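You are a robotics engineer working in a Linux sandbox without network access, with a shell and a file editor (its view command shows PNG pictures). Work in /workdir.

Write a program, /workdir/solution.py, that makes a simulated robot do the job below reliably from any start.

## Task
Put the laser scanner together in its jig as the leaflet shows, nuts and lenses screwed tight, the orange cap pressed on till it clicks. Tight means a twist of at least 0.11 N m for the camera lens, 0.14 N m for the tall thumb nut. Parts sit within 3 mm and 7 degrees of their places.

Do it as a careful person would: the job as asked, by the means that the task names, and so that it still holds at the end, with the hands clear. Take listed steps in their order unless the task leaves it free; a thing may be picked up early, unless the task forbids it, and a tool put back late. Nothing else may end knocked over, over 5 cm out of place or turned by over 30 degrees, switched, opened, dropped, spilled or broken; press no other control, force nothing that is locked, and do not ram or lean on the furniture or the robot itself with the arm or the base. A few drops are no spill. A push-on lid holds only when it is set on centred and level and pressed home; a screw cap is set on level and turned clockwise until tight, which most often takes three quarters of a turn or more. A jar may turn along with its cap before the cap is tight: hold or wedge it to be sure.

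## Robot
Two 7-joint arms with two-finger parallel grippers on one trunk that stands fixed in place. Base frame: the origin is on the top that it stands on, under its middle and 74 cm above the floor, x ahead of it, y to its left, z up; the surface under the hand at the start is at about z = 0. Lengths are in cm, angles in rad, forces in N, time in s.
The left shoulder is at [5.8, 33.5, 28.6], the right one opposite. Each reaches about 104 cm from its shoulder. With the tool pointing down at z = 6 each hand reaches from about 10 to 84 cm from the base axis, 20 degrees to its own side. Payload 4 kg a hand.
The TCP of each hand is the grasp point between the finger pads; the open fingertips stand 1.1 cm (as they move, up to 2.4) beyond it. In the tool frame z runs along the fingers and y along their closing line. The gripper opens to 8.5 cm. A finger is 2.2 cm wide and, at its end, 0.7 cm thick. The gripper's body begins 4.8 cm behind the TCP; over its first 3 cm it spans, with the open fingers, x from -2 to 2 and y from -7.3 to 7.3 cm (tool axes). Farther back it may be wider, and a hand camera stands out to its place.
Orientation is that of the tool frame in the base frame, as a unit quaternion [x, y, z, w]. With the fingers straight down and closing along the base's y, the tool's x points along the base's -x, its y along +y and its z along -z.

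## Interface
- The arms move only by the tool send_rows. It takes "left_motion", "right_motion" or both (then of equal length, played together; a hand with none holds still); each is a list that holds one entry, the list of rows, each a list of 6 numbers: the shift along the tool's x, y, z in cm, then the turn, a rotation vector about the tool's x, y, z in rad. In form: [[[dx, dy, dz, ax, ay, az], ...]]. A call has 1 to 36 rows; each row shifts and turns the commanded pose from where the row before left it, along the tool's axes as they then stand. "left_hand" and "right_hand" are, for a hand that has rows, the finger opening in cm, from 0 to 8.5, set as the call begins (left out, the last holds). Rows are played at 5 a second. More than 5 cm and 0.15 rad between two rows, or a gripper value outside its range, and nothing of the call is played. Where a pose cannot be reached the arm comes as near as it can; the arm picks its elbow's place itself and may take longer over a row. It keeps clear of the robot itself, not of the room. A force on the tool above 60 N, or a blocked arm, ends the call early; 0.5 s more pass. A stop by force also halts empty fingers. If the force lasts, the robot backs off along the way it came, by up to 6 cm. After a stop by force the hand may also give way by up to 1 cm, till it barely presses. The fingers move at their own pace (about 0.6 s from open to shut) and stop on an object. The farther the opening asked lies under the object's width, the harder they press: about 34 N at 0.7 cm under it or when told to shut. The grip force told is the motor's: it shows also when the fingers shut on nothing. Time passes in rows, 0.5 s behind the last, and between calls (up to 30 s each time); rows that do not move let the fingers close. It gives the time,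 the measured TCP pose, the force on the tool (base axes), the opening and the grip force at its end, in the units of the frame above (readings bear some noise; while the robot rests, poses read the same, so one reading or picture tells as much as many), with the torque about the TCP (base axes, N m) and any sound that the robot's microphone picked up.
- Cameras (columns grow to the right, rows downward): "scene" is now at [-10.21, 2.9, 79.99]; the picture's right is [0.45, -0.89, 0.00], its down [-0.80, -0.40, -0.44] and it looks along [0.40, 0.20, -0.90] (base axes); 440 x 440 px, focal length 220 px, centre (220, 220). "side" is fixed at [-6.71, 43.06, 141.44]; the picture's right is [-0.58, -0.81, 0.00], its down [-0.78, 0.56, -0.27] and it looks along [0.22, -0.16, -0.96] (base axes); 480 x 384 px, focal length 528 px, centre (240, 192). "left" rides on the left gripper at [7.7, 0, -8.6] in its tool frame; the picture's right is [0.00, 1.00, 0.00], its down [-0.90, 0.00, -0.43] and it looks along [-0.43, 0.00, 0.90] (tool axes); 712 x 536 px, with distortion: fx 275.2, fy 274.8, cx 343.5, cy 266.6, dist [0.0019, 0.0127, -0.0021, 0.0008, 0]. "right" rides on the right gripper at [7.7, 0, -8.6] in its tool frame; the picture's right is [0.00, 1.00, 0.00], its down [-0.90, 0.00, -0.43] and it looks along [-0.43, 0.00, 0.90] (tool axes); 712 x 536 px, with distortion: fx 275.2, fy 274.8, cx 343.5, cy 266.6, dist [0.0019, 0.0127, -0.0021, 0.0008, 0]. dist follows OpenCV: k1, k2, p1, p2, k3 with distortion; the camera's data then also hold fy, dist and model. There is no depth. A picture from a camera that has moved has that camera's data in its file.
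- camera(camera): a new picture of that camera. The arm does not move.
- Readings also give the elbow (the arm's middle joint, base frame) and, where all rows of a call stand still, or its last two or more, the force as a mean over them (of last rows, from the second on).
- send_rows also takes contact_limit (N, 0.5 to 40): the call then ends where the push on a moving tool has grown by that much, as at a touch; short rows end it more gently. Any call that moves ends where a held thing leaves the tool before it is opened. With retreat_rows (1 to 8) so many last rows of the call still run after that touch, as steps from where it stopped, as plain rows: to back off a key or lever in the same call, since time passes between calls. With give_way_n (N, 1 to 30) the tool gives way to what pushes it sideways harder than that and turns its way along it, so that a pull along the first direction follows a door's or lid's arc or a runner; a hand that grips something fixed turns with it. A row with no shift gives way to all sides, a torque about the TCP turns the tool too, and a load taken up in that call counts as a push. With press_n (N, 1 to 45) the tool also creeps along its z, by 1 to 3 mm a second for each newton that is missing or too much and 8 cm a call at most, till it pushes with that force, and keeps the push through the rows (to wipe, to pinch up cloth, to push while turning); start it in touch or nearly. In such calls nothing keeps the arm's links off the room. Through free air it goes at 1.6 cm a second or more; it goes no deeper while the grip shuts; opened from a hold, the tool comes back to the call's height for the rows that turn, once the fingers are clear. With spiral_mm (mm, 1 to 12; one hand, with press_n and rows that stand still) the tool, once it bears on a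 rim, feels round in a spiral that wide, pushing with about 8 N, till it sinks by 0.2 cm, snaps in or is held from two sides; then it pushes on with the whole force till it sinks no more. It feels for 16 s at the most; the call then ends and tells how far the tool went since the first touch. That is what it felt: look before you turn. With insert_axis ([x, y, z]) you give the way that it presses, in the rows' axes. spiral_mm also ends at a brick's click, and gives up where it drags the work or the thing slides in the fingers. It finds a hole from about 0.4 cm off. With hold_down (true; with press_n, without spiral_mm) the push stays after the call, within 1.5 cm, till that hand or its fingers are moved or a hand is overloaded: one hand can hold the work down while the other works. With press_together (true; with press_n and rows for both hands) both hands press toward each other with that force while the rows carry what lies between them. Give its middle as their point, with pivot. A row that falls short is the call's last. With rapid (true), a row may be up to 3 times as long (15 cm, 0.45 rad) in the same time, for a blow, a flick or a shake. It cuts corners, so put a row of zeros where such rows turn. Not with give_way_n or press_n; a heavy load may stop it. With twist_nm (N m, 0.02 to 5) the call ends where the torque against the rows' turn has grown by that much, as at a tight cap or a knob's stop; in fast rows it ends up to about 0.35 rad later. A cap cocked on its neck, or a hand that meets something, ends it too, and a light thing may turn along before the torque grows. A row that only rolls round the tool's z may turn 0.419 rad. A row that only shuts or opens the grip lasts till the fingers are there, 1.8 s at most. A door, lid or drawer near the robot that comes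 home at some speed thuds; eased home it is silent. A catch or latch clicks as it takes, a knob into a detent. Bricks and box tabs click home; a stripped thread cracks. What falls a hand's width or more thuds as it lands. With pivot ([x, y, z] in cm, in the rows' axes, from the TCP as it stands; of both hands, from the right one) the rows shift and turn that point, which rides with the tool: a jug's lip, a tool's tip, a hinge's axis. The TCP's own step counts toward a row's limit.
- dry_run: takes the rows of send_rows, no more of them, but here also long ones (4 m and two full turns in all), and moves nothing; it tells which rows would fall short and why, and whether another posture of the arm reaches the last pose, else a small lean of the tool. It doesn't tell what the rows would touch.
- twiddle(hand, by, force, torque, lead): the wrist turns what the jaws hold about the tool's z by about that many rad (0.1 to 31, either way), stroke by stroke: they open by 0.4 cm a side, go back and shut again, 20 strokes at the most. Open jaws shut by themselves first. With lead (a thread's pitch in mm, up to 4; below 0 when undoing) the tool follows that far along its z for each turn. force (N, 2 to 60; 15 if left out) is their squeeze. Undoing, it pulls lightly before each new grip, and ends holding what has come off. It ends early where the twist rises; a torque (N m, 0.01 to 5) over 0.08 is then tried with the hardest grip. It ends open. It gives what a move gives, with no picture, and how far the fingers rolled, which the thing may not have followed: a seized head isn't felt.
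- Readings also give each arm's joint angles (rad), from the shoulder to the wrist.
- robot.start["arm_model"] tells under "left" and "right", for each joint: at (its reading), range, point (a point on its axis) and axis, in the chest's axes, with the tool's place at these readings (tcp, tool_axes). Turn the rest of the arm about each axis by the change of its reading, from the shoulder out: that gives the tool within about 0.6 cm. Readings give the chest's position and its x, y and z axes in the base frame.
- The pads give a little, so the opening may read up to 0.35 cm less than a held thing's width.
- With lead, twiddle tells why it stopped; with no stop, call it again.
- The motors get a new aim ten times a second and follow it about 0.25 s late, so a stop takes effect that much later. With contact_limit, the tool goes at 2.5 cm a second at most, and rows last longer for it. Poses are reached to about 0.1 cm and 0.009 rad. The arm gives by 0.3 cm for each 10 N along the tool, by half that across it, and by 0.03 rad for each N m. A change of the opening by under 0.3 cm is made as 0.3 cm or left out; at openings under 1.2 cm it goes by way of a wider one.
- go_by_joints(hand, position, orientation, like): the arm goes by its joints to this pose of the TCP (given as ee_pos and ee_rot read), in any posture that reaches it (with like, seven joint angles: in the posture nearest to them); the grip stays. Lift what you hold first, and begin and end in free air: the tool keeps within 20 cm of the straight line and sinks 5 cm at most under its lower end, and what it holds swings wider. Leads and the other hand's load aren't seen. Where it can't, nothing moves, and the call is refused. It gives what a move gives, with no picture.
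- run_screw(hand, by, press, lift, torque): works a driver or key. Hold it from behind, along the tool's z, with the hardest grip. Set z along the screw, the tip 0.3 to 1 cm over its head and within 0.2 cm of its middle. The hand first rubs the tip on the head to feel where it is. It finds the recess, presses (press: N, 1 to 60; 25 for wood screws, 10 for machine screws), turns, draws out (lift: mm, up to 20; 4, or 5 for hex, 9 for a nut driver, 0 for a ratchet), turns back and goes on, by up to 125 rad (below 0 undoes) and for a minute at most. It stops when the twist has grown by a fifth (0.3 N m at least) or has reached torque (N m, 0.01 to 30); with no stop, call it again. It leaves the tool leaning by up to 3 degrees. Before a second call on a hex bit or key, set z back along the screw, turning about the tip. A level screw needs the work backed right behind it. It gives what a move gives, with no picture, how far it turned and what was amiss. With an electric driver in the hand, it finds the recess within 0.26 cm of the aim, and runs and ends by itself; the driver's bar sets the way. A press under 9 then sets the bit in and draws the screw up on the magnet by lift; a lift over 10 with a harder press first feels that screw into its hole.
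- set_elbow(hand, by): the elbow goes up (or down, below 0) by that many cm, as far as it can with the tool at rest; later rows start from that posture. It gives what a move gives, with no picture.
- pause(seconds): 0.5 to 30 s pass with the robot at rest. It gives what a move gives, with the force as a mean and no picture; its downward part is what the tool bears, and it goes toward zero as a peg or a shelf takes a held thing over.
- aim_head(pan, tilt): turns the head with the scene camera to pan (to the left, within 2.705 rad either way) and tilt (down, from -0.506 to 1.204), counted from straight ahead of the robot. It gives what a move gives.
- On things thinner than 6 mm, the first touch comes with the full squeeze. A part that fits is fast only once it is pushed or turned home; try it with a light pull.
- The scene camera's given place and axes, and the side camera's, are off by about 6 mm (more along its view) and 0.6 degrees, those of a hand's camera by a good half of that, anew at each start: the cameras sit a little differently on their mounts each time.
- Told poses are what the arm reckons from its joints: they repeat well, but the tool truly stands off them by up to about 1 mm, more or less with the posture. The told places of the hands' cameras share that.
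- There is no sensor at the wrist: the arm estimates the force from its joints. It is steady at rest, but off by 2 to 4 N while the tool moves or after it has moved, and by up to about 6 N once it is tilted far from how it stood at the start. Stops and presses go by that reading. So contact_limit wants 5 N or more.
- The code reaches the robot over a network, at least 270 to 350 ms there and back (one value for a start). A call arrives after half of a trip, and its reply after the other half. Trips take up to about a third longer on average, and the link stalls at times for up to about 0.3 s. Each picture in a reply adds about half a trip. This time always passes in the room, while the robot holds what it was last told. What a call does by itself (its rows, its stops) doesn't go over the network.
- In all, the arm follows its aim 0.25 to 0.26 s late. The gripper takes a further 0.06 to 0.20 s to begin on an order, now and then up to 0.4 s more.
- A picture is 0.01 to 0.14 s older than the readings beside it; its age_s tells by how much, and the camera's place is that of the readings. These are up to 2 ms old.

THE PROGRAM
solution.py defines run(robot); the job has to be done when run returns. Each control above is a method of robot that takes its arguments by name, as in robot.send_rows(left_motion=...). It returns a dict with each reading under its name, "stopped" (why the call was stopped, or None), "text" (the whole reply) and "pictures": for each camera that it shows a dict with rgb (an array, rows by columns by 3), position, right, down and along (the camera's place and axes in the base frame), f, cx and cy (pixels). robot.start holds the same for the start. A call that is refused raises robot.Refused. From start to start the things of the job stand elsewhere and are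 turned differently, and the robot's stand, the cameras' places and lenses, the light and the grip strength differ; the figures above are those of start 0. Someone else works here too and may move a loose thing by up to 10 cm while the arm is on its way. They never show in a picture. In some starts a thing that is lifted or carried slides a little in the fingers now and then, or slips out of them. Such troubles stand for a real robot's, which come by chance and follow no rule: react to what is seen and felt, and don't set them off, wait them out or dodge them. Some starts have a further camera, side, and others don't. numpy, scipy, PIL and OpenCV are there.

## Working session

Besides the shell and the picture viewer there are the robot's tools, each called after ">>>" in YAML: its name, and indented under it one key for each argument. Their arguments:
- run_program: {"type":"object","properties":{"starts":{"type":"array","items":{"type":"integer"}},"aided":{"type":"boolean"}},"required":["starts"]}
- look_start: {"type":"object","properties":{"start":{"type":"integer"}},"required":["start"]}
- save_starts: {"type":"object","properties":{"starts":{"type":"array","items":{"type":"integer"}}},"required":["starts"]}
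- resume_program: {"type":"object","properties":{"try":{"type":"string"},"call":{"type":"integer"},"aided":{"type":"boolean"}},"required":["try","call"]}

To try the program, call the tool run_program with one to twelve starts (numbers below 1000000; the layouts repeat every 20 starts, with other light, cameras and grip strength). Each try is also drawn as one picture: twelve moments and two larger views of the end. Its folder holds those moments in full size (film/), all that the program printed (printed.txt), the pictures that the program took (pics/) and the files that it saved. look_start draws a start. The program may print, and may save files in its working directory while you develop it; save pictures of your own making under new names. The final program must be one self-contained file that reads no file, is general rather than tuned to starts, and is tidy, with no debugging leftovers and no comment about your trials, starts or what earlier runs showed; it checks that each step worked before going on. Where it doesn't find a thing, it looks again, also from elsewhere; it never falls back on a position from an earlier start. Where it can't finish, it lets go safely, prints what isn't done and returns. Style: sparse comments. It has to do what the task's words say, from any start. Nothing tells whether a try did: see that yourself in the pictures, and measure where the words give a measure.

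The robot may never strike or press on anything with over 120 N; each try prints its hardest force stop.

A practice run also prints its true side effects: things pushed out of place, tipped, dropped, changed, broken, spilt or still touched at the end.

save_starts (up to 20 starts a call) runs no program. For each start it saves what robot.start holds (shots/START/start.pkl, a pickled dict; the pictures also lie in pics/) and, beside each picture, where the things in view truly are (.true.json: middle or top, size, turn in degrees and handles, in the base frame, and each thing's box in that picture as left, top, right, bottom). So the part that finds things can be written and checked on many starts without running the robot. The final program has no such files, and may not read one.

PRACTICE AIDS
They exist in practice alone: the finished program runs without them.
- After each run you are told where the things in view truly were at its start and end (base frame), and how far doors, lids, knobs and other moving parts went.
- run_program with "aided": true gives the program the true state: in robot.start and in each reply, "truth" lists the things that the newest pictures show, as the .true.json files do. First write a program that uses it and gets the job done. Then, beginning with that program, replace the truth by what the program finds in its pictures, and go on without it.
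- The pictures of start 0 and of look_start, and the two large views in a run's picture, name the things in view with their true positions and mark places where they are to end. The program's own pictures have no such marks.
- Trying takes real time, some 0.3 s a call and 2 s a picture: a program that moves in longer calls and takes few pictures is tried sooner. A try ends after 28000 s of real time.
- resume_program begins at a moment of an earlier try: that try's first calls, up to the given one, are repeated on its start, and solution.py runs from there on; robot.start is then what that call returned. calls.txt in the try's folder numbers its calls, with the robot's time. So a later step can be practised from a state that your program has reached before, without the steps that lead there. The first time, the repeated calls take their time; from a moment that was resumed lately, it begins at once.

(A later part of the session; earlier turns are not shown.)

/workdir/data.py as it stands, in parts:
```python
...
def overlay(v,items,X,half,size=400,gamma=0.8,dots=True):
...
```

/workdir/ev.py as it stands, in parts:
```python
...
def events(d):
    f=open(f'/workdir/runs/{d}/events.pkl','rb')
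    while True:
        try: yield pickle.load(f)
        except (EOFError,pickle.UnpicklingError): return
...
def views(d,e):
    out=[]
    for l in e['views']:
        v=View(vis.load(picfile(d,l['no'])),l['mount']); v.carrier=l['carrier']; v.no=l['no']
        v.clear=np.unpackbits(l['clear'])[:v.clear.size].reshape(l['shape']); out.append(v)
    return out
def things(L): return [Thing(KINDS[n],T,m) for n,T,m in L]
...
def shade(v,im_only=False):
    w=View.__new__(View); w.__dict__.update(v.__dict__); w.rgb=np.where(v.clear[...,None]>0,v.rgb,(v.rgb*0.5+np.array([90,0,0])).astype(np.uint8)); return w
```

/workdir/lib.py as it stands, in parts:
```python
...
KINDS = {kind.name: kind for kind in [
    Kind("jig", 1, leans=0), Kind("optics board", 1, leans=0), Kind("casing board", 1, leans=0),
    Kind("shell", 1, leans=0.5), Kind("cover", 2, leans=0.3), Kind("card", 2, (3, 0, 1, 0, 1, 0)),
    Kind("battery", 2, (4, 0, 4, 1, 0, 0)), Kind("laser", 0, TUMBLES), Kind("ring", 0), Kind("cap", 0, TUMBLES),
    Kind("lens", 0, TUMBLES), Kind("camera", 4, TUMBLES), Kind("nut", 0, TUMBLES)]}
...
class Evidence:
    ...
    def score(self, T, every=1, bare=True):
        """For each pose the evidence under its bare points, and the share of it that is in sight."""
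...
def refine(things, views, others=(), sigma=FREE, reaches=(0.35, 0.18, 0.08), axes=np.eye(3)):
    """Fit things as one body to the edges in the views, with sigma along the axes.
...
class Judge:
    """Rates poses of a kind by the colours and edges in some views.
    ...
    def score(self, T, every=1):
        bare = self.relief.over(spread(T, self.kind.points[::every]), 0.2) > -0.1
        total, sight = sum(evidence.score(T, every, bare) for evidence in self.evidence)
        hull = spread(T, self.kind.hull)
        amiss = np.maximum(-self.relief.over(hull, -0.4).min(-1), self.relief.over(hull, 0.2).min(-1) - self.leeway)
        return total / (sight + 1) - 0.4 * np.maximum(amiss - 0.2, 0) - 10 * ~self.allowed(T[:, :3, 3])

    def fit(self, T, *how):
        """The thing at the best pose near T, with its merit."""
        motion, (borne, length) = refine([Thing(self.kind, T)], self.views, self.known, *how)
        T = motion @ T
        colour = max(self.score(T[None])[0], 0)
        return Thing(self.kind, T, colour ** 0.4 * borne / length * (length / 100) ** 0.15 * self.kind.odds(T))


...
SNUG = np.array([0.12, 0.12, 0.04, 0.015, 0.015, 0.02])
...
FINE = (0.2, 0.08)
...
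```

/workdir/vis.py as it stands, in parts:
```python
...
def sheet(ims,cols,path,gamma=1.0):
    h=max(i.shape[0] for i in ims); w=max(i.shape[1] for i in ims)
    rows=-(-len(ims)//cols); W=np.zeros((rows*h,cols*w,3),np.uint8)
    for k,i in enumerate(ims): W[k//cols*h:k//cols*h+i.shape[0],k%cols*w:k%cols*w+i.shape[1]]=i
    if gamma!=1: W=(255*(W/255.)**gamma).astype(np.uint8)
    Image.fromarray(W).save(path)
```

```bash
cd /workdir && cat src/a_geometry.py src/b_arm.py src/d_parts.py
```

```text
"""Assemble the laser scanner in its jig. Lengths are in cm, poses are 4x4 matrices."""
import contextlib
import copy
import functools
from collections import namedtuple

import cv2
import numpy as np
from scipy.sparse.csgraph import dijkstra
from scipy.spatial.transform import Rotation

PI = np.pi
UP = np.array([0.0, 0.0, 1.0])
RNG = np.random.default_rng(0)
cv2.setNumThreads(1)


class Defeat(Exception):
    """The job can't be finished."""


class Setback(Defeat):
    """A step did not come off and may be tried afresh."""


class Slip(Setback):
    """What was held has left the fingers."""


# ---------------------------------------------------------------- geometry

def norm(v):
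    return np.linalg.norm(v, axis=-1)


def unit(v):
    v = np.asarray(v, float)
    return v / np.maximum(norm(v), 1e-9)[..., None]


def wrap(angle):
    return (angle + PI) % (2 * PI) - PI


def pose(R=None, p=(0, 0, 0)):
    R, p = np.eye(3) if R is None else R, np.asarray(p, float)
    T = np.zeros(np.broadcast_shapes(R.shape[:-2], p.shape[:-1]) + (4, 4))
    T[..., :3, :3], T[..., :3, 3], T[..., 3, 3] = R, p, 1
    return T


def shift(x=0.0, y=0.0, z=0.0):
    return pose(p=np.stack(np.broadcast_arrays(x, y, z), -1))


def turn(axis, angle):
    angle = np.asarray(angle, float)
    i, j = (("xyz".index(axis) + k) % 3 for k in (1, 2))
    T = np.tile(np.eye(4), angle.shape + (1, 1))
    T[..., i, i] = T[..., j, j] = np.cos(angle)
    T[..., j, i], T[..., i, j] = np.sin(angle), -np.sin(angle)
    return T


def inv(T):
    R = np.swapaxes(T[..., :3, :3], -1, -2)
    return pose(R, -(R @ T[..., :3, 3:])[..., 0])


def apply(T, points):
    return points @ np.swapaxes(T[..., :3, :3], -1, -2) + T[..., None, :3, 3]


def spread(poses, points):
    """A fast and coarse apply() for many poses."""
    T = np.float32(poses)
    moved = (T[:, :3, :3].reshape(-1, 3) @ np.float32(points).T).reshape(len(T), 3, len(points)) + T[:, :3, 3:]
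    return np.swapaxes(moved, 1, 2)


def rotation(vector):
    return Rotation.from_rotvec(vector).as_matrix()


def rotvec(R):
    return Rotation.from_matrix(R[..., :3, :3]).as_rotvec()


def nudge(T, step):
    """Shift T by step[:3] and turn it about its own origin by step[3:], in base axes."""
    return pose(rotation(step[..., 3:]) @ T[..., :3, :3], T[..., :3, 3] + step[..., :3])


def raised(T, height):
    return shift(z=height) @ T


def gap(A, B):
    """Distance and angle between two poses."""
    trace = np.sum(A[..., :3, :3] * B[..., :3, :3], (-1, -2))
    return norm(A[..., :3, 3] - B[..., :3, 3]), np.arccos(np.clip((trace - 1) / 2, -1, 1))


def yaw_of(T):
    return np.arctan2(T[..., 1, 0], T[..., 0, 0])


def tilt_of(T):
    return np.arccos(np.clip(T[..., 2, 2], -1, 1))


def flat(x, y, z, yaw):
    return shift(x, y, z) @ turn("z", yaw)


def line(A, B, step=4.0, angle=0.13):
    """Poses on the straight way from A (left out) to B."""
    way = np.r_[B[:3, 3] - A[:3, 3], rotvec(B @ inv(A))]
    n = int(max(norm(way[:3]) / step, norm(way[3:]) / angle)) + 1
    return nudge(A, np.arange(1, n + 1)[:, None] / n * way)


def grid(*axes):
    return [a.ravel() for a in np.meshgrid(*axes, indexing="ij")]


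# ---------------------------------------------------------------- arms

SIDES = {"left": 1, "right": -1}
UPPER_ARM, FOREARM, HAND = 42.08, 31.435, 30.95
JOINT_SIGNS = {"left": np.array([-1, 1, 1, 1, 1, 1, 1]), "right": np.array([1, 1, -1, 1, -1, 1, -1])}
JOINT_LIMITS = np.array([3.054, 2.199, 3.054, 2.53, 3.054, 2.042, 3.054])
LINKS = np.array([[0, 0.54, 0], [0, 0.635, 21.04], [0, -0.64, 21.04], [0, -0.635, 20.84],
                  [0, -0.02, 10.595], [0, -0.015, 16.745], [0, 0, 14.205]])
FLANGE = turn("z", PI)
DOWN = turn("y", PI)
MOUNT = shift(7.7, 0, -8.6) @ turn("y", -0.4451) @ turn("z", PI / 2)


def shoulder(side):
    return np.array([6.0, 33.0 * SIDES[side], 28.6])


def forward(side, q):
    """The frames of the seven joints and of the tool, along the first axis."""
    q = np.asarray(q) * JOINT_SIGNS[side]
    frames = [pose(p=np.broadcast_to(shoulder(side), q.shape[:-1] + (3,)))]
    for i, link in enumerate(LINKS * [1, SIDES[side], 1]):
        frames.append(frames[-1] @ turn("zy"[i % 2], q[..., i]) @ pose(p=link))
    frames[-1] = frames[-1] @ FLANGE
    return np.array(frames)


def inverse(side, T, swivel):
    """Joint angles for tool poses, with the elbow swung from straight up by swivel."""
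    wrist = T[..., :3, 3] - HAND * T[..., :3, 2] - shoulder(side)
    cosine = (norm(wrist) ** 2 - UPPER_ARM ** 2 - FOREARM ** 2) / (2 * UPPER_ARM * FOREARM)
    bend = np.arccos(np.clip(cosine, -1, 1))
    lift = np.arctan2(FOREARM * np.sin(bend), UPPER_ARM + FOREARM * np.cos(bend))[..., None]
    across = unit(np.cross(UP, wrist))
    out = np.cos(swivel) * np.cross(unit(wrist), across) + np.sin(swivel) * across
    upper = np.cos(lift) * unit(wrist) + np.sin(lift) * out
    sign = np.where(np.sum(upper[..., :2] * wrist[..., :2], -1) < 0, -1, 1)
    q1, q2 = np.arctan2(sign * upper[..., 1], sign * upper[..., 0]), sign * np.arccos(upper[..., 2])
    A = turn("z", q1) @ turn("y", q2)
    fore = (inv(A)[..., :3, :3] @ (wrist - UPPER_ARM * upper)[..., None])[..., 0]
    q3 = np.arctan2(fore[..., 1], fore[..., 0])
    M = inv(A @ turn("z", q3) @ turn("y", bend)) @ T @ FLANGE
    sign = np.where(M[..., 0, 2] < 0, -1, 1)
    q = [q1, q2, q3, bend, np.arctan2(sign * M[..., 1, 2], sign * M[..., 0, 2]), sign * tilt_of(M),
         np.arctan2(sign * M[..., 2, 1], -sign * M[..., 2, 0])]
    return np.stack(q, -1) * JOINT_SIGNS[side]


def slack(q):
    """How far postures are from the joints' ends; negative where they won't do."""
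    margins = JOINT_LIMITS - np.abs(q) - [0.1, 0.1, 0.1, 0.015, 0.1, 0.1, 0.1]
    return np.minimum((margins * [1, 1, 1, 4, 1, 1, 1]).min(-1), q[..., 3] - 0.3)


def follow(side, q, path):
    """The postures that the arm takes along a path of rows: it moves its joints least."""
    postures = []
    for T in path:
        for _ in range(2):
            frames = forward(side, q)
            axes = np.array([frames[i, :3, 2 - i % 2] for i in range(7)]) * JOINT_SIGNS[side][:, None]
            J = np.r_[np.cross(axes, frames[7, :3, 3] - frames[:7, :3, 3]).T / 100, axes.T]
            error = np.r_[(T - frames[7])[:3, 3] / 100, rotvec(T @ inv(frames[7]))]
            q = q + J.T @ np.linalg.solve(J @ J.T + 1e-5 * np.eye(6), error)
        postures.append(q)
    return np.array(postures)


def limbs(side, q):
    """Points along the arm, from its shoulder to the back of the gripper."""
    joints = np.moveaxis(forward(side, q)[[1, 3, 5, 6], ..., :3, 3], 0, -2)
    weights = np.array([np.interp(np.r_[0:1:6j, 1.2:2:5j, 2.33:3:3j], range(4), row) for row in np.eye(4)])
    return weights.T @ joints




# ---------------------------------------------------------------- the things

BOTH = (1, -1)
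PLATE = 1.38
CAMERA_X, STUD_X, CARD_Y, BATTERY_Y = 7.2, 3.1, 1.84, -1.88

# Red and blue less green in percent, the slant of their scatter, its length and width; log brightness, its scatter.
COLOURS = {
    "mat": (-8.9, -2.0, 0.34, 0.8, 0.3, 6.18, 0.2), "dim mat": (-12.5, -2.8, 0.25, 3.0, 0.7, 5.5, 0.45),
    "white": (-0.9, 0.4, 0.11, 0.5, 0.3, 6.47, 0.24),
    "grey": (-1.5, 2.0, 2.81, 0.6, 0.5, 6.28, 0.2), "steel": (-1.8, 1.4, 0.28, 1.6, 0.6, 6.2, 0.33),
    "case": (-2.4, 1.9, 2.73, 0.9, 0.5, 5.93, 0.34), "shade": (-3.9, 3.4, 2.97, 2.6, 1.9, 5.07, 0.51),
    "black": (-2.1, 2.4, 0.15, 2.5, 1.4, 5.3, 0.45), "hole": (-3.4, 1.9, 0.14, 2.6, 2.2, 4.3, 0.42),
    "navy": (-3.4, 12.3, 1.82, 5.5, 0.8, 5.48, 0.31), "yellow": (6.1, -23.6, 1.76, 6.3, 0.8, 6.21, 0.25),
    "card": (-19.9, -10.6, 0.53, 9.2, 1.4, 5.24, 0.5), "green": (-29.9, -17.4, 0.54, 8.8, 1.2, 5.5, 0.44),
    "teal": (-23.4, 1.4, 3.13, 6.4, 0.7, 5.85, 0.42), "brass": (4.8, -18.2, 1.72, 7.9, 3.5, 5.74, 0.43),
    "orange": (20.3, -12.2, 2.33, 8.0, 1.8, 5.98, 0.3), "violet": (0.0, 29.5, 2.0, 8.5, 2.3, 5.93, 0.2),
    "red": (35.2, -1.1, 3.09, 11.0, 0.9, 5.68, 0.25), "blue": (-9.4, 18.2, 2.13, 6.4, 1.1, 5.99, 0.36)}
MAT_RGB = np.array([125, 170, 160])

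SHAPES = {
    "jig": Shape(2.4, [
        box("grey", 25, 11, 0, PLATE, corner=0.6), box("yellow", 0.73, 4.6, PLATE, 2.37, 10.49),
        *[box("yellow", 0.73, 1.4, PLATE, 2.37, -10.49, 1.6 * b) for b in BOTH],
        *[box("yellow", 3, 0.75, PLATE, 2.37, 7.5 * a, 3.375 * b) for a in BOTH for b in BOTH]], 0.3),
    "optics board": Shape(2.0, [
        box("white", 24, 26, 0, 0.8, corner=0.6), rod("white", 2.76, 0.8, 2.0, 0, 9, 0.4),
        *[rod("white", 2.55, 0.8, 1.46, 7.5 * a, -8.5, 0.4) for a in BOTH]], 0.35),
    "casing board": Shape(1.6, [
        box("white", 24, 26, 0, 0.8, corner=0.6), box("white", 8, 2, 0.8, 1.6, -6, -10, 0.4),
        box("white", 8.6, 1.3, 0.8, 1.6, 5.5, -10, 0.4), *[box("white", 0.8, 5.4, 0.8, 1.6, x, 8.4) for x in (-7, 8)]], 0.35),
    "shell": Shape(5.0, [
        box("case", 20, 5.8, 0, 1.33, wall=0.3), box("shade", 19.8, 5.6, 0.03, 0.3), box("brass", 1.4, 1.1, 0.3, 1.0, -10.7),
        rod("shade", 2.4, 0.3, 1.3, wall=0.26), box("green", 8.35, 1.03, 0.3, 1.18, 0, CARD_Y, 0.28),
        box("teal", 7.58, 1.6, 0.3, 1.11, 0, BATTERY_Y, 0.27),
        *[box("shade", 3.72, 3.72, 0.3, 1.25, CAMERA_X * a, 0, 0.3) for a in BOTH],
        *[rod("brass", 1.0, 0.3, 2.88, STUD_X * a) for a in BOTH], *[rod("steel", 0.6, 2.88, 5.0, STUD_X * a) for a in BOTH]]),
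    "cover": Shape(2.2, [
        box("case", 20, 5.8, 0, 2.2), spot("hole", 1.25, 2.2),
        *[spot("hole", size, 2.2, x * a) for size, x in ((2.36, CAMERA_X), (0.6, STUD_X)) for a in BOTH]]),
    "card": Shape(2.5, [box("card", 7.6, 0.3, 0, 2.5),
                        *[box("black", size, 0.32, 1.2, 2.05, x) for size, x in ((1.15, -2.2), (1.75, 0), (1.15, 2.2))]], 0.2),
    "battery": Shape(2.5, [box("teal", 7, 1, 0, 2.5)], 0.2),
    "laser": Shape(4.2, [rod("red", 1.8, 0, 2.55), rod("brass", 1.22, 2.55, 4.2)], 0.17),
    "camera": Shape(4.2, [box("steel", 3, 3, 0, 2.55), rod("black", 2.3, 2.55, 4.2, wall=0.33)], 0.17),
    "nut": Shape(2.3, [rod("steel", 1.3, 0, 1.15), rod("steel", 2.2, 1.15, 2.3), spot("black", 0.6, 0), spot("black", 0.6, 2.3)], 0.15),
    "ring": Shape(0.9, [rod("blue", 4.2, 0, 0.9, wall=0.86)], 0.17),
    "cap": Shape(1.4, [rod("orange", 2.1, 0, 1.4), spot("violet", 1.12, 1.4)], 0.15),
    "lens": Shape(3.3, [rod("steel", 1.5, 0, 0.82), rod("black", 2.8, 0.82, 3.3), spot("navy", 2.05, 3.3)], 0.17),
}

PADS = Shape(0, [box("grey", 0.012, 0.55, -2.58, 0.81, 1.1, 4.675 * b) for b in BOTH], 0.3)
HOLDERS = {"card": shift(5.5, -10, 1.25), "battery": shift(-6, -10, 1.25)}
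EYES = sphere(120)
FACES = np.array([np.eye(4), turn("x", PI), *[turn("x", PI / 2) @ turn("z", k * PI / 2) for k in range(4)]])


def draw(weights, n):
    """Evenly spread picks in proportion to the weights."""
    total = np.cumsum(weights)
    return np.searchsorted(total, (np.arange(n) + 0.5) / n * total[-1])


class Kind:
    """A shape with its turns that look alike (spin 0: round) and the odds of resting on each face."""

    def __init__(self, name, spin, faces=(1, 0, 0, 0, 0, 0), leans=0.6):
        self.name, self.spin, self.faces, self.leans = name, spin, np.array(faces) / sum(faces), leans
        self.shape = shape = SHAPES[name]
        self.alikes = turn("z", np.linspace(0, 2 * PI, spin or 1, endpoint=False))
        if name == "battery":
            self.alikes = np.r_[self.alikes, self.alikes @ FACES[1]]
        self.skin = skin = shape.surface(0.15)
        self.hull = skin[draw(skin[:, 6] * (1 + 3 * (skin[:, 5] < 0)), int(100 + 30 * shape.radius)), :3]
        self.paint = colour = np.array([list(COLOURS).index(c) for c in shape.colours])[skin[:, 7].astype(int)]
        area = skin[:, 6] * ((skin[:, 5] > -1) | (self.faces[0] < 1))
        chosen = draw(area / np.sqrt(np.bincount(colour, area)[colour]), 360)
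        points, self.colour, normals = skin[chosen, :3], colour[chosen], skin[chosen, 3:6]
        if not leans:
            halo = column(outline(*shape.high[:2] + 0.8, 0, 0.7)[0], shape.low[2])
            points, normals = np.r_[points, halo], np.r_[normals, np.tile(UP, (len(halo), 1))]
            self.colour = np.r_[self.colour, np.zeros(len(halo), int)]
        self.points = np.float32(points)
        self.weights = np.float32([~shape.blocks(points + 0.02 * normals, eye) * np.maximum(normals @ eye, 0) for eye in EYES])
        self.weights /= self.weights.sum(1)[EYES[:, 2] > 0].mean()

    def gap(self, A, B):
        """Distance and angle between poses, where turns that look alike count for nothing."""
        if not self.spin:
            return gap(A, B)[0], np.arccos(np.clip(np.sum(A[..., :3, 2] * B[..., :3, 2], -1), -1, 1))
        return gap(A, B)[0], np.min([gap(A, B @ S)[1] for S in self.alikes], 0)

    def odds(self, T):
        """A discount on lying upside down, for kinds that hardly ever do."""
        return 0.7 if T[2, 2] < -0.7 and not self.faces[1] and len(self.alikes) <= max(self.spin, 1) else 1.0

    def levelled(self, T):
        """Poses turned the short way onto their nearest face."""
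        R = T[:, :3, :3]
        up = R[:, 2]
        face = np.eye(3)[np.abs(up).argmax(1)] * np.sign(up)
        if not self.spin:
            face = np.where(np.abs(up[:, 2:]) > 0.7, UP * np.sign(up), unit(up * [1, 1, 0]))
        axis = np.cross(face, up)
        return pose(R @ rotation(unit(axis) * np.arcsin(np.minimum(norm(axis), 1))[:, None]), T[:, :3, 3])

    def orientations(self, n):
        lean = RNG.uniform(0, self.leans, n) * (RNG.random(n) < 0.4)
        yaws = turn("z", RNG.uniform(0, 2 * PI, (2, n)))
        return yaws[0] @ turn("x", lean) @ yaws[1] @ FACES[RNG.choice(6, n, p=self.faces)]


TUMBLES = (10, 3, 2, 2, 2, 2)
KINDS = {kind.name: kind for kind in [
    Kind("jig", 1, leans=0), Kind("optics board", 1, leans=0), Kind("casing board", 1, leans=0),
    Kind("shell", 1, leans=0.5), Kind("cover", 2, leans=0.3), Kind("card", 2, (3, 0, 1, 0, 1, 0)),
    Kind("battery", 2, (4, 0, 4, 1, 0, 0)), Kind("laser", 0, TUMBLES), Kind("ring", 0), Kind("cap", 0, TUMBLES),
    Kind("lens", 0, TUMBLES), Kind("camera", 4, TUMBLES), Kind("nut", 0, TUMBLES)]}


class Thing:
    def __init__(self, kind, T, merit=1.0):
        self.kind, self.T, self.merit = kind, T, merit

    @property
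    def place(self):
        return self.T[:3, 3]


class Relief:
    """The heights of things over the table."""
    CELL, CORNER, SIZE = 0.2, np.array([-15.0, -90.0]), (520, 1000)

    def __init__(self, things):
        self.heights = np.zeros(self.SIZE, np.float32)
        for thing in things:
            points = apply(thing.T, thing.kind.skin[:, :3])
            np.maximum.at(self.heights.reshape(-1), self.cells(points), np.float32(points[:, 2]))
        self.grown = {}

    def cells(self, points):
        i, j = (np.clip((points[..., k] - self.CORNER[k]) / self.CELL, 0, self.SIZE[k] - 1).astype(int) for k in (0, 1))
        return i * self.SIZE[1] + j

    def over(self, points, margin):
        """The heights of points over the things, widened by the margin (below 0: narrowed)."""
        if margin not in self.grown:
            disc = cv2.getStructuringElement(cv2.MORPH_ELLIPSE, (2 * round(abs(margin) / self.CELL) + 1,) * 2)
            self.grown[margin] = (cv2.dilate if margin > 0 else cv2.erode)(self.heights, disc)
        return points[..., 2] - self.grown[margin].take(self.cells(points))

    def rested(self, kind, T, margin=-0.4):
        return raised(T, -self.over(spread(T, kind.hull), margin).min(-1))
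```

```bash
cd /workdir && cat dev_hook.py ev.py lg.sh st.py; cat data.py | head -60; cat vis.py | head -60
```

```text
# ================= dev hook =================
import os, pickle, time, traceback
np.set_printoptions(precision=2, suppress=True, linewidth=200)
_NAMES={'assembly jig':'jig','back shell':'shell','flat battery':'battery','circuit card':'card','front cover':'cover','laser module':'laser','camera module':'camera','lamp ring':'ring','camera lens':'lens','tall thumb nut':'nut','laser window cap':'cap','optics parts board':'optics board','casing parts board':'casing board','laser scanner leaflet':'leaflet'}
class _D: f=None; t=0; n=0; pic=-1; truth={}; ev=None; job=None; depth=0; now={}; armed=None; dropped=set(); fake=False; tstamp={}
def _log(*a): print(f'[{_D.n} t{_D.t:.0f} c{time.process_time():.0f}]'+'  '*_D.depth,*a,file=_D.f,flush=True)
def _tp(name,t): return flat(*t['centre'],np.radians(t['yaw']))@(shift(0.7) if name=='shell' else np.eye(4))
def _vs(name,T):
    ts=_D.truth.get(name)
    s=f'{name} {T[:3,3]} tilt {np.degrees(tilt_of(T)):.0f}'
    if not ts: return s
    t=min(ts,key=lambda t:norm(_tp(name,t)[:3,3]-T[:3,3])); P=_tp(name,t); k=KINDS[name]
    y='' if not k.spin else f' dyaw {np.degrees(wrap((yaw_of(T)-yaw_of(P))*k.spin)/k.spin):.1f}'
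    return s+f' | true tilt {t["tilt"]} err {(T-P)[:3,3]}{y}'
class _Proxy:
    def __init__(s,r): s.r=r; s.start=r.start; s.Refused=r.Refused
    def __getattr__(s,name):
        def f(**k):
            _D.n+=1
            try: r=getattr(s.r,name)(**k)
            except s.r.Refused as e: _log('REFUSED',name,e); raise
            _D.t=r.get('time_s',_D.t)
            if r.get('truth') is not None and name=='camera':
                new={}
                for t in r['truth']: new.setdefault(_NAMES.get(t['name'],t['name']),[]).append(t)
                _D.now=new
                for n,ts in new.items():
                    old=[o for o in _D.truth.get(n,[]) if all(norm(np.array(o['centre'])-t['centre'])>1 for t in ts)]
                    _D.truth[n]=(ts+old)[:2 if n in('camera','nut','ring','lens') else 1]
            if name=='camera':
                _D.pic+=1
                for p in r['pictures'].values(): p['no']=_D.pic
            else:
                h=k.get('hand') or ('left' if 'left_motion' in k else 'right')
                extra=[l for l in r['text'].split('\n') if not l.startswith(('left_','right_','time_s','chest','head','joints allow','truth')) and 'joints allow' not in l]
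                F=np.array(r[h+'_contact_force'])
                opts={a:b for a,b in k.items() if a not in('hand','position','orientation','like','left_motion','right_motion')}
                if r['stopped'] or opts or norm(F)>7 or any('heard' in l or 'reach' in l for l in extra):
                    _log('.',name,h,opts,'p',np.array(r[h+'_ee_pos']),'F',F.round(1),'w',r[h+'_width'],'g',r[h+'_gripper_force'],'STOP '+str(r['stopped']) if r['stopped'] else '',' | '.join(extra)[:330])
            return r
        return f
def _light(v): return dict(no=v.no,carrier=v.carrier,mount=v.mount.copy(),clear=np.packbits(v.clear>0),shape=v.clear.shape)
def _things(L): return [(t.kind.name,t.T.copy(),t.merit) for t in L]
def _event(what,views,**k):
    j=_D.job
    pickle.dump(dict(what=what,n=_D.n,views=[_light(v) for v in views],fixed=_things(j.fixed),placed=_things(j.placed),loose=_things(j.loose),truth=dict(_D.truth),now=getattr(_D,'now',{}),**k),_D.ev); _D.ev.flush()
_vi=View.__init__
def _view_init(s,picture,*a,**k): _vi(s,picture,*a,**k); s.no=picture.get('no',-1)
View.__init__=_view_init
_find=find
def find(names,views,known,allowed,hints=(),least=0.2):
    r=_find(names,views,known,allowed,hints,least)
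    _event('find',views,names=list(names),known=_things(known),hints=_things(hints),result=_things(r))
    _log('find',names,'pics',[v.no for v in views] if len(views)<5 else len(views))
    for t in r: _log(f'   {t.merit:.2f}',_vs(t.kind.name,t.T))
    return r
def _wrap(cls,name,before=None,after=None):
    f=getattr(cls,name)
    def g(s,*a,**k):
        if before: before(s,*a,**k)
        _D.depth+=1
        try: r=f(s,*a,**k)
        finally: _D.depth-=1
        if after: after(s,r,*a,**k)
        return r
    setattr(cls,name,g)
def _snap(j,step):
    _log('=== attempt',step.name,len(j.placed))
    st=dict(fixed=_things(j.fixed),placed=_things(j.placed),loose=_things(j.loose),room=j.room.__dict__,pic=_D.pic,
            arms=[dict(mount=a.mount,pose=a.pose,bias=a.bias,is_parked=a.is_parked,q=a.q) for a in j.arms])
    pickle.dump(st,open(f'state{_D.n}.pkl','wb'))
def _mv(m):
    if m is None: return None
    return f'{m.arm.side} w{m.grip.width} play {m.play} cost {m.cost:.1f} lean {np.degrees(PI-tilt_of(m.pick.tool)):.0f} hold {inv(m.hold)[:3,3]} '+('seat' if m.outcome is None else f'table {m.outcome.tool[:3,3]} lean {np.degrees(PI-tilt_of(m.outcome.tool)):.0f}')
_wrap(Job,'carry',_snap)
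_wrap(Job,'plan',after=lambda j,r,t,s:_log('plan',_mv(r)))
_wrap(Job,'furnish',after=lambda j,r,v:_log('room',j.room.far,j.room.right,j.room.left,j.room.leaflet,_D.truth.get('leaflet',[{}])[0].get('centre')))
_wrap(Job,'prepare',after=lambda j,r:[_log('jig',_vs('jig',j.fixed[0].T))]+[_log('mount',(a.mount-MOUNT)[:3,3],np.degrees(rotvec(a.mount@inv(MOUNT)))) for a in j.arms])
_wrap(Job,'recover',lambda j,e:_log('!!! SETBACK',type(e).__name__,e,'@',traceback.extract_tb(e.__traceback__)[1:][-3:] and [f.name for f in traceback.extract_tb(e.__traceback__) if f.name!='g']))
_wrap(Job,'align',lambda j,v,*a:(_event('align',v),setattr(_D,'old',j.fixed[0].T.copy())),lambda j,r,*a:_log(f'align dz {r:.2f} moved',(j.fixed[0].T-_D.old)[:2,3],_vs('jig',j.fixed[0].T)))
_wrap(Job,'sight_held',lambda j,a,v,*x:(_event('held',[v],tool=a.pose,held=_things([a.held]),width=a.grip.width),setattr(_D,'oldh',a.held.T.copy())),
      lambda j,r,a,*x:_log('held','SLID' if r else '','moved',(a.held.T-_D.oldh)[:3,3],np.degrees(rotvec(a.held.T@inv(_D.oldh))).round(0),_vs(a.held.kind.name,a.pose@a.held.T)))
_wrap(Job,'lower',after=lambda j,r,a,t,*x,**k:_log(f'lower stopped {(a.pose-t)[2,3]:.2f} above'))
_wrap(Job,'clearing',after=lambda j,r,*x:_log('clearing',r[0].kind.name,_mv(r[1])))
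_wrap(Job,'review',after=lambda j,r,a,p:_log('verdict',r,'' if r==any(norm((_tp(p.kind.name,t)-p.T)[:3,3])<0.45 for t in _D.now.get(p.kind.name,[])) or not _D.now else '!!! REVIEW WRONG'))
for _n in ('pick','insert','set_down','screw','click','survey','put_aside'): _wrap(Job,_n,lambda j,*a,_n=_n,**k:_log(_n))
_fit=Judge.fit
def _jfit(s,T,*a,**k):
    r=_fit(s,T,*a,**k)
    caller=traceback.extract_stack(limit=2)[0].name
    if caller=='<listcomp>': caller=traceback.extract_stack(limit=3)[0].name
    if caller in('pick','review'):
        _event('fit '+caller,s.views,T=T,name=s.kind.name,known=_things(s.known)); _log(f'fit {caller} {r.merit:.2f} pics',[v.no for v in s.views],'moved',(r.T-T)[:3,3],f'{np.degrees(s.kind.gap(r.T,T)[1]):.1f}deg',_vs(s.kind.name,r.T))
    return r
Judge.fit=_jfit
_ji=Job.__init__
def _jinit(s,*a): _ji(s,*a); _D.job=s
Job.__init__=_jinit
CAP=5
_START=int(os.getcwd().rsplit('start',1)[1]) if 'start' in os.getcwd() else 0
CHAOS=100<=_START<1000
_rec=Job.recover
def _recover(j,e):
    _rec(j,e)
    if j.setbacks>=CAP: raise Defeat('DEV CAP '+str(e))
Job.recover=_recover
_sv=Job.survey
def _survey(j):
    _D.tstamp['s']=_D.tstamp.get('s',0)+1
    if _D.tstamp['s']>6: raise Defeat('DEV too many surveys')
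    _sv(j)
Job.survey=_survey
if CHAOS:
    _cr=np.random.default_rng(_START)
    def _drop(a):
        _log('CHAOS drop',a.held.kind.name,_D.armed,(a.pose@a.held.T)[:3,3]); _D.armed=None
        h,a.held=a.held,None; a.set_jaws(min(a.grip.width+1.0,8.5)); a.robot.pause(seconds=1); a.held=h
        raise Slip(f'the {h.kind.name} slipped out')
    def _arm_chaos(j,r,thing,move):
        k=len(j.placed)
        if k not in _D.dropped and move.outcome is None:
            _D.dropped.add(k)
            if _cr.random()<(0.9 if thing.kind.name=='card' else 0.4): _D.armed=str(_cr.choice(['lift','early','way','hover'],p=[0.15,0.45,0.3,0.1]))
        if _D.armed=='lift': _drop(move.arm)
    _wrap(Job,'pick',after=_arm_chaos)
    _sw=Arm.swing
    def _swing(a,q,T):
        if a.held and _D.armed in('early','way'):
            q=a.q+(q-a.q)*(_cr.uniform(0.03,0.3) if _D.armed=='early' else _cr.uniform(0.3,0.95)); _sw(a,q,forward(a.side,q)[7]); _drop(a)
        _sw(a,q,T)
    Arm.swing=_swing
    _wrap(Job,'hover',after=lambda j,r,a,s:_drop(a) if _D.armed else None)
    _tw=Arm.twiddle
    def _twiddle(a,by,*x):
        r=_tw(a,by,*x)
        if by<0: _D.fake=True
        return r*0.2 if _START%4==0 and not _D.fake and a.grip.kind.name==('lens' if _START%8 else 'nut') else r
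    Arm.twiddle=_twiddle
RESUME=None
_run=run
def run(robot):
    _D.f=open('log.txt','w'); _D.ev=open('events.pkl','wb')
    if 'left_ee_pos' not in robot.start: robot.start=robot.pause(seconds=0.5)
    if RESUME:
        st=pickle.load(open(RESUME,'rb'))
        def prep(j):
            for k in('fixed','placed','loose'): setattr(j,k,[Thing(KINDS[n],T,m) for n,T,m in st[k]])
            j.room=Room.__new__(Room); j.room.__dict__.update(st['room'])
            for a,d in zip(j.arms,st['arms']): a.mount[:]=d['mount']; a.is_parked=d['is_parked']; a.parking=j.parking(a)
        Job.prepare=prep
    try: _run(_Proxy(robot))
    except BaseException: _log(traceback.format_exc()); raise
    finally:
        import resource
        _log('END placed',len(_D.job.placed),'rss',resource.getrusage(resource.RUSAGE_SELF).ru_maxrss//1024)
from data import *
def events(d):
    f=open(f'/workdir/runs/{d}/events.pkl','rb')
    while True:
        try: yield pickle.load(f)
        except (EOFError,pickle.UnpicklingError): return
_files={}
def picfile(d,no):
    if d not in _files: _files[d]=[f for f in sorted(glob.glob(f'/workdir/runs/{d}/pics/*.png'),key=lambda f:int(os.path.basename(f).split('_')[0])) if '/000_' not in f]
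    return _files[d][no]
def views(d,e):
    out=[]
    for l in e['views']:
        v=View(vis.load(picfile(d,l['no'])),l['mount']); v.carrier=l['carrier']; v.no=l['no']
        v.clear=np.unpackbits(l['clear'])[:v.clear.size].reshape(l['shape']); out.append(v)
    return out
def things(L): return [Thing(KINDS[n],T,m) for n,T,m in L]
def tpose(name,t): return flat(*t['centre'],np.radians(t['yaw']))@(shift(0.7) if name=='shell' else np.eye(4))
def shade(v,im_only=False):
    w=View.__new__(View); w.__dict__.update(v.__dict__); w.rgb=np.where(v.clear[...,None]>0,v.rgb,(v.rgb*0.5+np.array([90,0,0])).astype(np.uint8)); return w
#!/bin/bash
# lg.sh run start from to : compact log
awk -v a=$3 -v b=$4 '{n=substr($1,2)+0; if(n>=a&&n<=b) print}' runs/$1_start$2/log.txt | sed -e 's/stopped in row \([0-9]*\) ([a-z]* hand): the force on the tool changed.*/touch r\1/' -e 's/ c[0-9]*\]/]/' -e 's/send_rows //' -e "s/'//g" -e 's/  */ /g' -e 's/\[ /[/g' | cut -c1-${5:-210}
from mock import *
import os
def restore(d,n,cls=Dry):
    fs=sorted(glob.glob(f'/workdir/runs/{d}/state*.pkl'),key=lambda f:int(os.path.basename(f)[5:-4]))
    f=[f for f in fs if int(os.path.basename(f)[5:-4])<=n][-1]; st=pickle.load(open(f,'rb'))
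    rb=Mock(int(d.split('start')[1])%20); j=cls(rb); j.t0=0
    for k in('fixed','placed','loose'): setattr(j,k,[Thing(KINDS[n],T,m) for n,T,m in st[k]])
    j.room=Room.__new__(Room); j.room.__dict__.update(st['room'])
    for a,dd in zip(j.arms,st['arms']):
        a.mount[:]=dd['mount']; a.is_parked=dd['is_parked']; a.parking=j.parking(a); a.pose=a.told=dd['pose']; a.q=dd['q']; rb.q[a.side]=a.q; rb.T[a.side]=a.pose
    return j
import glob,json,pickle,os
import numpy as np
from PIL import Image
import lib
from lib import *
import vis
np.set_printoptions(precision=2,suppress=True,linewidth=170)
NAMES={'assembly jig':'jig','back shell':'shell','flat battery':'battery','circuit card':'card','front cover':'cover','laser module':'laser','camera module':'camera','lamp ring':'ring','camera lens':'lens','tall thumb nut':'nut','laser window cap':'cap','optics parts board':'optics board','casing parts board':'casing board','laser scanner leaflet':'leaflet'}
def dataset(s,mounts=None):
    d=[x for x in glob.glob(f'/workdir/runs/00[789]_start{s}')][0]
    D=pickle.load(open(d+'/shots.pkl','rb'))
    fs=[f for f in sorted(glob.glob(d+'/pics/*.png')) if '/000_' not in f]
    assert len(fs)==len(D['shots'])
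    if mounts is None:
        f=f'/workdir/cache/mount{s}.pkl'
        mounts=pickle.load(open(f,'rb')) if os.path.exists(f) else {h:MOUNT.copy() for h in SIDES}
    V=[]
    for f,sh in zip(fs,D['shots']):
        v=View(vis.load(f),mounts[sh['side']],8.5); v.side=sh['side']; v.tag=sh['tag']; v.shot=sh; V.append(v)
    T={}
    for tr in [D['truth']]+[sh['truth'] for sh in D['shots']]:
        for t in tr:
            k=NAMES[t['name']]; L=T.setdefault(k,[])
            if not any(norm(np.array(u['centre'])-t['centre'])<1 for u in L): L.append(t)
    return V,T,mounts,D['table']
def overlay(v,items,X,half,size=400,gamma=0.8,dots=True):
    uv=v.project(np.array([X],float))[0]; h=half*v.f[0]/apply(inv(v.camera),np.array([X],float))[0,2]; k=size/2/h
    M=np.array([[1/k,0,uv[0]-h],[0,1/k,uv[1]-h]])
    im=cv2.warpAffine(v.rgb,M,(size,size),flags=cv2.INTER_CUBIC|cv2.WARP_INVERSE_MAP)
    im=(255*(im/255.)**gamma).astype(np.uint8)
    for sh,T in items:
        m=EdgeMatch(v,sh,T,0.1)
        for p in (m.uv-uv+h)*k: cv2.circle(im,tuple(np.int32(np.round(p*16))),12,(255,0,255),-1,cv2.LINE_AA,4)
    return im
def topview(v,T,z,hx,hy,res=0.04,g=1.0):
    U,W=np.meshgrid(np.arange(-hx,hx,res),np.arange(hy,-hy,-res))
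    uv=v.project(apply(T,np.stack([U,W,0*U+z],-1)))
    im=(255*(lookup(v.rgb,uv[...,0],uv[...,1],cv2.INTER_CUBIC)/255.)**0.7).astype(np.uint8)
    for x in np.arange(-int(hx),hx,g):
        for y in np.arange(-int(hy),hy,g): cv2.circle(im,(int(round((x+hx)/res)),int(round((hy-y)/res))),2 if x==0 or y==0 else 1,(255,0,0),-1)
    return im
class Prior:
    def __init__(s,sig): s.sig=np.array(sig,float); s.size=len(sig)
    def __call__(s,x): return x/s.sig
import numpy as np, json, glob, cv2
from PIL import Image
def load(path):
    path=path.replace('.png','').replace('.json','')
    d=json.load(open(path+'.json')); d={k:(np.array(v) if isinstance(v,list) else v) for k,v in d.items()}
    d['rgb']=np.array(Image.open(path+'.png').convert('RGB')); return d
def proj(p,X):
    X=np.asarray(X,float); D=X-p['position']
    z=D@p['along']; x=D@p['right']/z; y=D@p['down']/z
    if 'dist' in p:
        k1,k2,p1,p2,k3=p['dist']; r=x*x+y*y; f=1+k1*r+k2*r*r+k3*r**3
        x,y=x*f+2*p1*x*y+p2*(r+2*x*x), y*f+p1*(r+2*y*y)+2*p2*x*y
    return np.stack([p['f']*x+p['cx'],p.get('fy',p['f'])*y+p['cy']],-1)
def rect(p,o,u,v,ur,vr,res):
    U,V=np.meshgrid(np.arange(*ur,res),np.arange(*vr,res))
    X=np.asarray(o)+U[...,None]*np.asarray(u)+V[...,None]*np.asarray(v)
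    uv=proj(p,X).astype(np.float32)
    return cv2.remap(p['rgb'],uv[...,0],uv[...,1],cv2.INTER_CUBIC)
def crop(p,X,half,size=400):
    uv=proj(p,X); d=np.dot(np.asarray(X)-p['position'],p['along']); h=half*p['f']/d
    M=np.array([[2*h/size,0,uv[0]-h],[0,2*h/size,uv[1]-h]])
    return cv2.warpAffine(p['rgb'],M,(size,size),flags=cv2.INTER_CUBIC|cv2.WARP_INVERSE_MAP)
def sheet(ims,cols,path,gamma=1.0):
    h=max(i.shape[0] for i in ims); w=max(i.shape[1] for i in ims)
    rows=-(-len(ims)//cols); W=np.zeros((rows*h,cols*w,3),np.uint8)
    for k,i in enumerate(ims): W[k//cols*h:k//cols*h+i.shape[0],k%cols*w:k%cols*w+i.shape[1]]=i
    if gamma!=1: W=(255*(W/255.)**gamma).astype(np.uint8)
    Image.fromarray(W).save(path)
```

```bash
cd /workdir && for s in 8; do ./lg.sh 015 $s 596 650 190; done
```

```text
[596 t1666] . right {contact_limit: 5} p [27.3 19.09 10.18] F [0.2 -1.1 1.9] w 2.71 g 39.0 STOP touch r8
[596 t1666] lower stopped -0.16 above
[597 t1668] . right {press_n: 8} p [27.3 19.1 10.17] F [-0.6 -3.4 8.4] w 2.71 g 38.7 
[597 t1668] screw
[598 t1677] . twiddle right {by: 3, force: 15, torque: 0.24, lead: 1.25} p [27.28 19.09 9.75] F [-0.1 -0.4 0.6] w 4.09 g 0.0 fingers rolled: 3.002 | strokes: 2
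[599 t1678] . right {contact_limit: 10} p [27.29 19.02 10.25] F [0.2 -0.2 -0.1] w 4.09 g 0.2 
[600 t1738] . twiddle right {by: 13, force: 15, torque: 0.24, lead: 1.25} p [27.17 18.95 10.09] F [-0.2 -1.2 2.1] w 4.09 g 0.1 fingers rolled: 13.003 | strokes: 5
[601 t1739] . right {contact_limit: 10} p [27.26 18.98 9.89] F [0. -0.5 2.2] w 4.09 g 0.2 
[602 t1766] . twiddle right {by: 13, force: 15, torque: 0.24, lead: 1.25} p [27.21 18.99 9.94] F [0.8 -0.7 0.8] w 3.99 g 0.0 STOP the twist at the wrist rose to the torque asked for fingers 
[603 t1767] . right {contact_limit: 10} p [27.32 19.03 9.95] F [0.6 -1.1 1.2] w 3.99 g 0.0 
[604 t1778] . twiddle right {by: 13, force: 15, torque: 0.24, lead: 1.25} p [27.35 19.01 9.92] F [0.5 0.2 0.3] w 4.03 g 0.1 STOP the twist at the wrist rose to the torque asked for fingers r
[605 t1780] . right {right_hand: 3.5999999999999996} p [27.35 19.01 9.92] F [0.4 0.1 0.4] w 3.63 g 0.1 
[606 t1782] === attempt lens 13
[606 t1782] plan right w2.8 play 1.4 cost 3.1 lean 45 hold [-0.29 -0. 2.18] table [30.91 -23.91 3.4 ] lean 45
[607 t1784] . right {right_hand: 8.5} p [27.31 18.97 15.92] F [0. -0.1 -0.2] w 8.51 g 0.0 
[613 t1793] find [lens] pics [156, 157, 158]
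[613 t1793] 0.41 lens [30.02 -18.61 1.4 ] tilt 90 | true tilt 90 err [0.02 0.09 -0. ]
[613 t1793] plan right w2.8 play 1.4 cost 3.1 lean 45 hold [-0.29 -0. 2.18] table [31.47 -22.53 3.4 ] lean 45
[613 t1793] pick
[614 t1796] . right {right_hand: 4.199999999999999} p [29.91 -22.88 9.81] F [-0.8 -0.4 1.4] w 4.22 g 0.0 
[616 t1806] . right {contact_limit: 20} p [30.29 -24.66 6.94] F [-1.2 1.3 2.5] w 4.22 g 0.1 
[617 t1806] fit pick 0.00 pics [159] moved [0.02 0.07 -0.03] 0.3deg lens [30.04 -18.54 1.36] tilt 90 | true tilt 90 err [0.04 0.16 -0.04]
[617 t1806] !!! SETBACK Setback the lens is no longer there @ [assemble, advance, carry, pick]
[617 t1806] === attempt lens 13
[617 t1806] plan right w2.8 play 1.4 cost 3.1 lean 45 hold [-0.29 -0. 2.18] table [31.75 -20.65 3.4 ] lean 45
[618 t1808] . right {right_hand: 8.5} p [30.28 -24.67 6.95] F [-1.1 1.3 2.6] w 8.51 g 0.2 
[625 t1824] find [lens] pics [160, 161, 162]
[625 t1824] 0.31 lens [30.02 -18.95 1.66] tilt 180 | true tilt 90 err [0.02 -0.25 0.26]
[625 t1824] plan right w2.8 play 1.4 cost 4.5 lean 38 hold [-0.25 -0. 1.69] table [32.89 -24.07 2.63] lean 52
[625 t1824] pick
[626 t1829] . right {right_hand: 4.199999999999999} p [25.94 -20.32 9.75] F [0.4 0.5 1.1] w 4.16 g 0.1 
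[628 t1837] fit pick 0.15 pics [163] moved [0.1 -0.01 -0.03] 0.6deg lens [30.12 -18.96 1.63] tilt 179 | true tilt 90 err [0.12 -0.26 0.23]
[629 t1839] . right {contact_limit: 20} p [33.4 -20.54 5.88] F [1.8 0.6 2.9] w 4.16 g 0.1 
[630 t1842] . right {contact_limit: 8} p [31.14 -19.54 2.75] F [1. 0.6 2.5] w 4.16 g 0.0 
[631 t1844] . right {right_hand: 0.0} p [31.12 -19.54 2.75] F [0.8 0.5 3.3] w 3.8 g 39.0 
[632 t1845] . right {right_hand: 4.199999999999999} p [31.12 -19.54 2.75] F [0.9 0.7 2.7] w 4.22 g 0.1 
[633 t1847] !!! SETBACK Setback the fingers missed the lens @ [assemble, advance, carry, pick]
[633 t1847] === attempt lens 13
[633 t1847] plan right w2.8 play 1.4 cost 4.5 lean 38 hold [-0.25 -0. 1.69] table [31.39 -24.32 2.63] lean 52
[634 t1849] . right {right_hand: 8.5} p [34.5 -21.03 7.5 ] F [-0.1 1.2 0.5] w 8.48 g 0.0 
[640 t1864] find [lens] pics [164, 165, 166]
[640 t1864] 0.41 lens [29.94 -18.71 1.4 ] tilt 90 | true tilt 90 err [0.04 0.09 -0. ]
[640 t1864] plan right w2.8 play 1.4 cost 3.0 lean 45 hold [-0.29 -0. 2.18] table [34.31 -19.33 3.4 ] lean 45
[640 t1864] pick
[641 t1868] . right {right_hand: 4.199999999999999} p [29.4 -17.51 10.92] F [1.2 0. 1.1] w 4.19 g 0.0 
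[643 t1875] fit pick 0.00 pics [167] moved [0.04 0.02 -0.04] 0.3deg lens [29.98 -18.69 1.36] tilt 90 | true tilt 90 err [0.08 0.11 -0.04]
[643 t1875] !!! SETBACK Setback the lens is no longer there @ [assemble, advance, carry, pick]
[643 t1875] === attempt lens 13
[643 t1875] survey
[644 t1877] . right {right_hand: 8.5} p [30.25 -24.75 6.94] F [-0.3 2. 1.7] w 8.51 g 0.1 
```

```bash
cd /workdir && cat > t36.py <<'E'
from ev import *
import sys
ims=[]
for d,lo,hi in [('015_start8',610,645),('015_start10',605,680),('015_start12',380,460),('015_start14',605,705)]:
    k=0
    for e in events(d):
        if e['what']=='fit pick' and lo<=e['n']<=hi:
            v=views(d,e)[0]; kind=KINDS[e['name']]
            J=Judge(kind,[v],things(e['known'])); r=J.fit(e['T'],SNUG,FINE)
            ev=J.evidence[0]
            print(d,e['n'],e['name'],e['T'][:3,3],'merit %.2f'%r.merit,'score %.2f'%J.score(r.T[None])[0],ev.score(r.T[None]).ravel(), refine([r],[v],J.known,SNUG,FINE)[1])
            if k<2: ims.append(overlay(shade(v),[(kind.shape,r.T)],r.place,6,400))
            k+=1
vis.sheet(ims,4,'v/b.png')
E
python t36.py
```

```text
015_start8 617 lens [ 30.02 -18.61   1.4 ] merit 0.00 score -0.29 [-0.58  1.  ] [ 82.33 114.4 ]
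015_start8 628 lens [ 30.02 -18.95   1.66] merit 0.15 score 0.19 [0.39 1.  ] [ 34.94 110.85]
015_start8 643 lens [ 29.94 -18.71   1.4 ] merit 0.00 score -0.29 [-0.59  1.  ] [ 84.23 115.52]
015_start10 610 lens [32.87 -7.01  1.27] merit 0.00 score -0.35 [-0.69  1.  ] [ 84.21 112.84]
015_start10 620 lens [32.86 -6.98  1.4 ] merit 0.00 score -0.35 [-0.7  1. ] [ 82.69 114.3 ]
015_start10 631 lens [32.81 -6.97  1.39] merit 0.00 score -0.33 [-0.65  1.  ] [ 82.04 114.  ]
015_start10 662 lens [32.77 -7.01  1.31] merit 0.00 score -0.28 [-0.56  1.  ] [ 74.01 118.64]
015_start10 672 lens [32.79 -7.02  1.29] merit 0.00 score -0.32 [-0.64  1.  ] [ 71.65 118.24]
015_start12 384 nut [35.4  15.72  1.06] merit 0.00 score -0.05 [-0.11  1.  ] [48.96 83.05]
015_start12 394 nut [35.34 15.76  1.05] merit 0.00 score -0.03 [-0.06  1.  ] [50.51 83.01]
015_start12 405 nut [35.35 15.71  1.03] merit 0.00 score -0.05 [-0.11  1.  ] [48.21 81.98]
015_start12 442 nut [35.42 15.72  1.09] merit 0.00 score -0.01 [-0.01  1.  ] [46.03 82.14]
015_start12 452 nut [35.39 15.74  1.09] merit 0.00 score -0.02 [-0.04  1.  ] [47.88 82.25]
015_start14 612 lens [38.86 -0.78  1.4 ] merit 0.00 score -0.22 [-0.43  1.  ] [ 77.27 119.7 ]
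015_start14 622 lens [38.86 -0.76  1.4 ] merit 0.00 score -0.18 [-0.36  1.  ] [ 75.94 119.3 ]
015_start14 632 lens [38.87 -0.78  1.21] merit 0.00 score -0.16 [-0.32  1.  ] [ 77.69 119.21]
015_start14 691 lens [38.87 -0.79  1.27] merit 0.00 score -0.23 [-0.46  1.  ] [ 80.59 118.99]
015_start14 701 lens [38.87 -0.77  1.2 ] merit 0.00 score -0.16 [-0.32  1.  ] [ 79.96 118.53]
```

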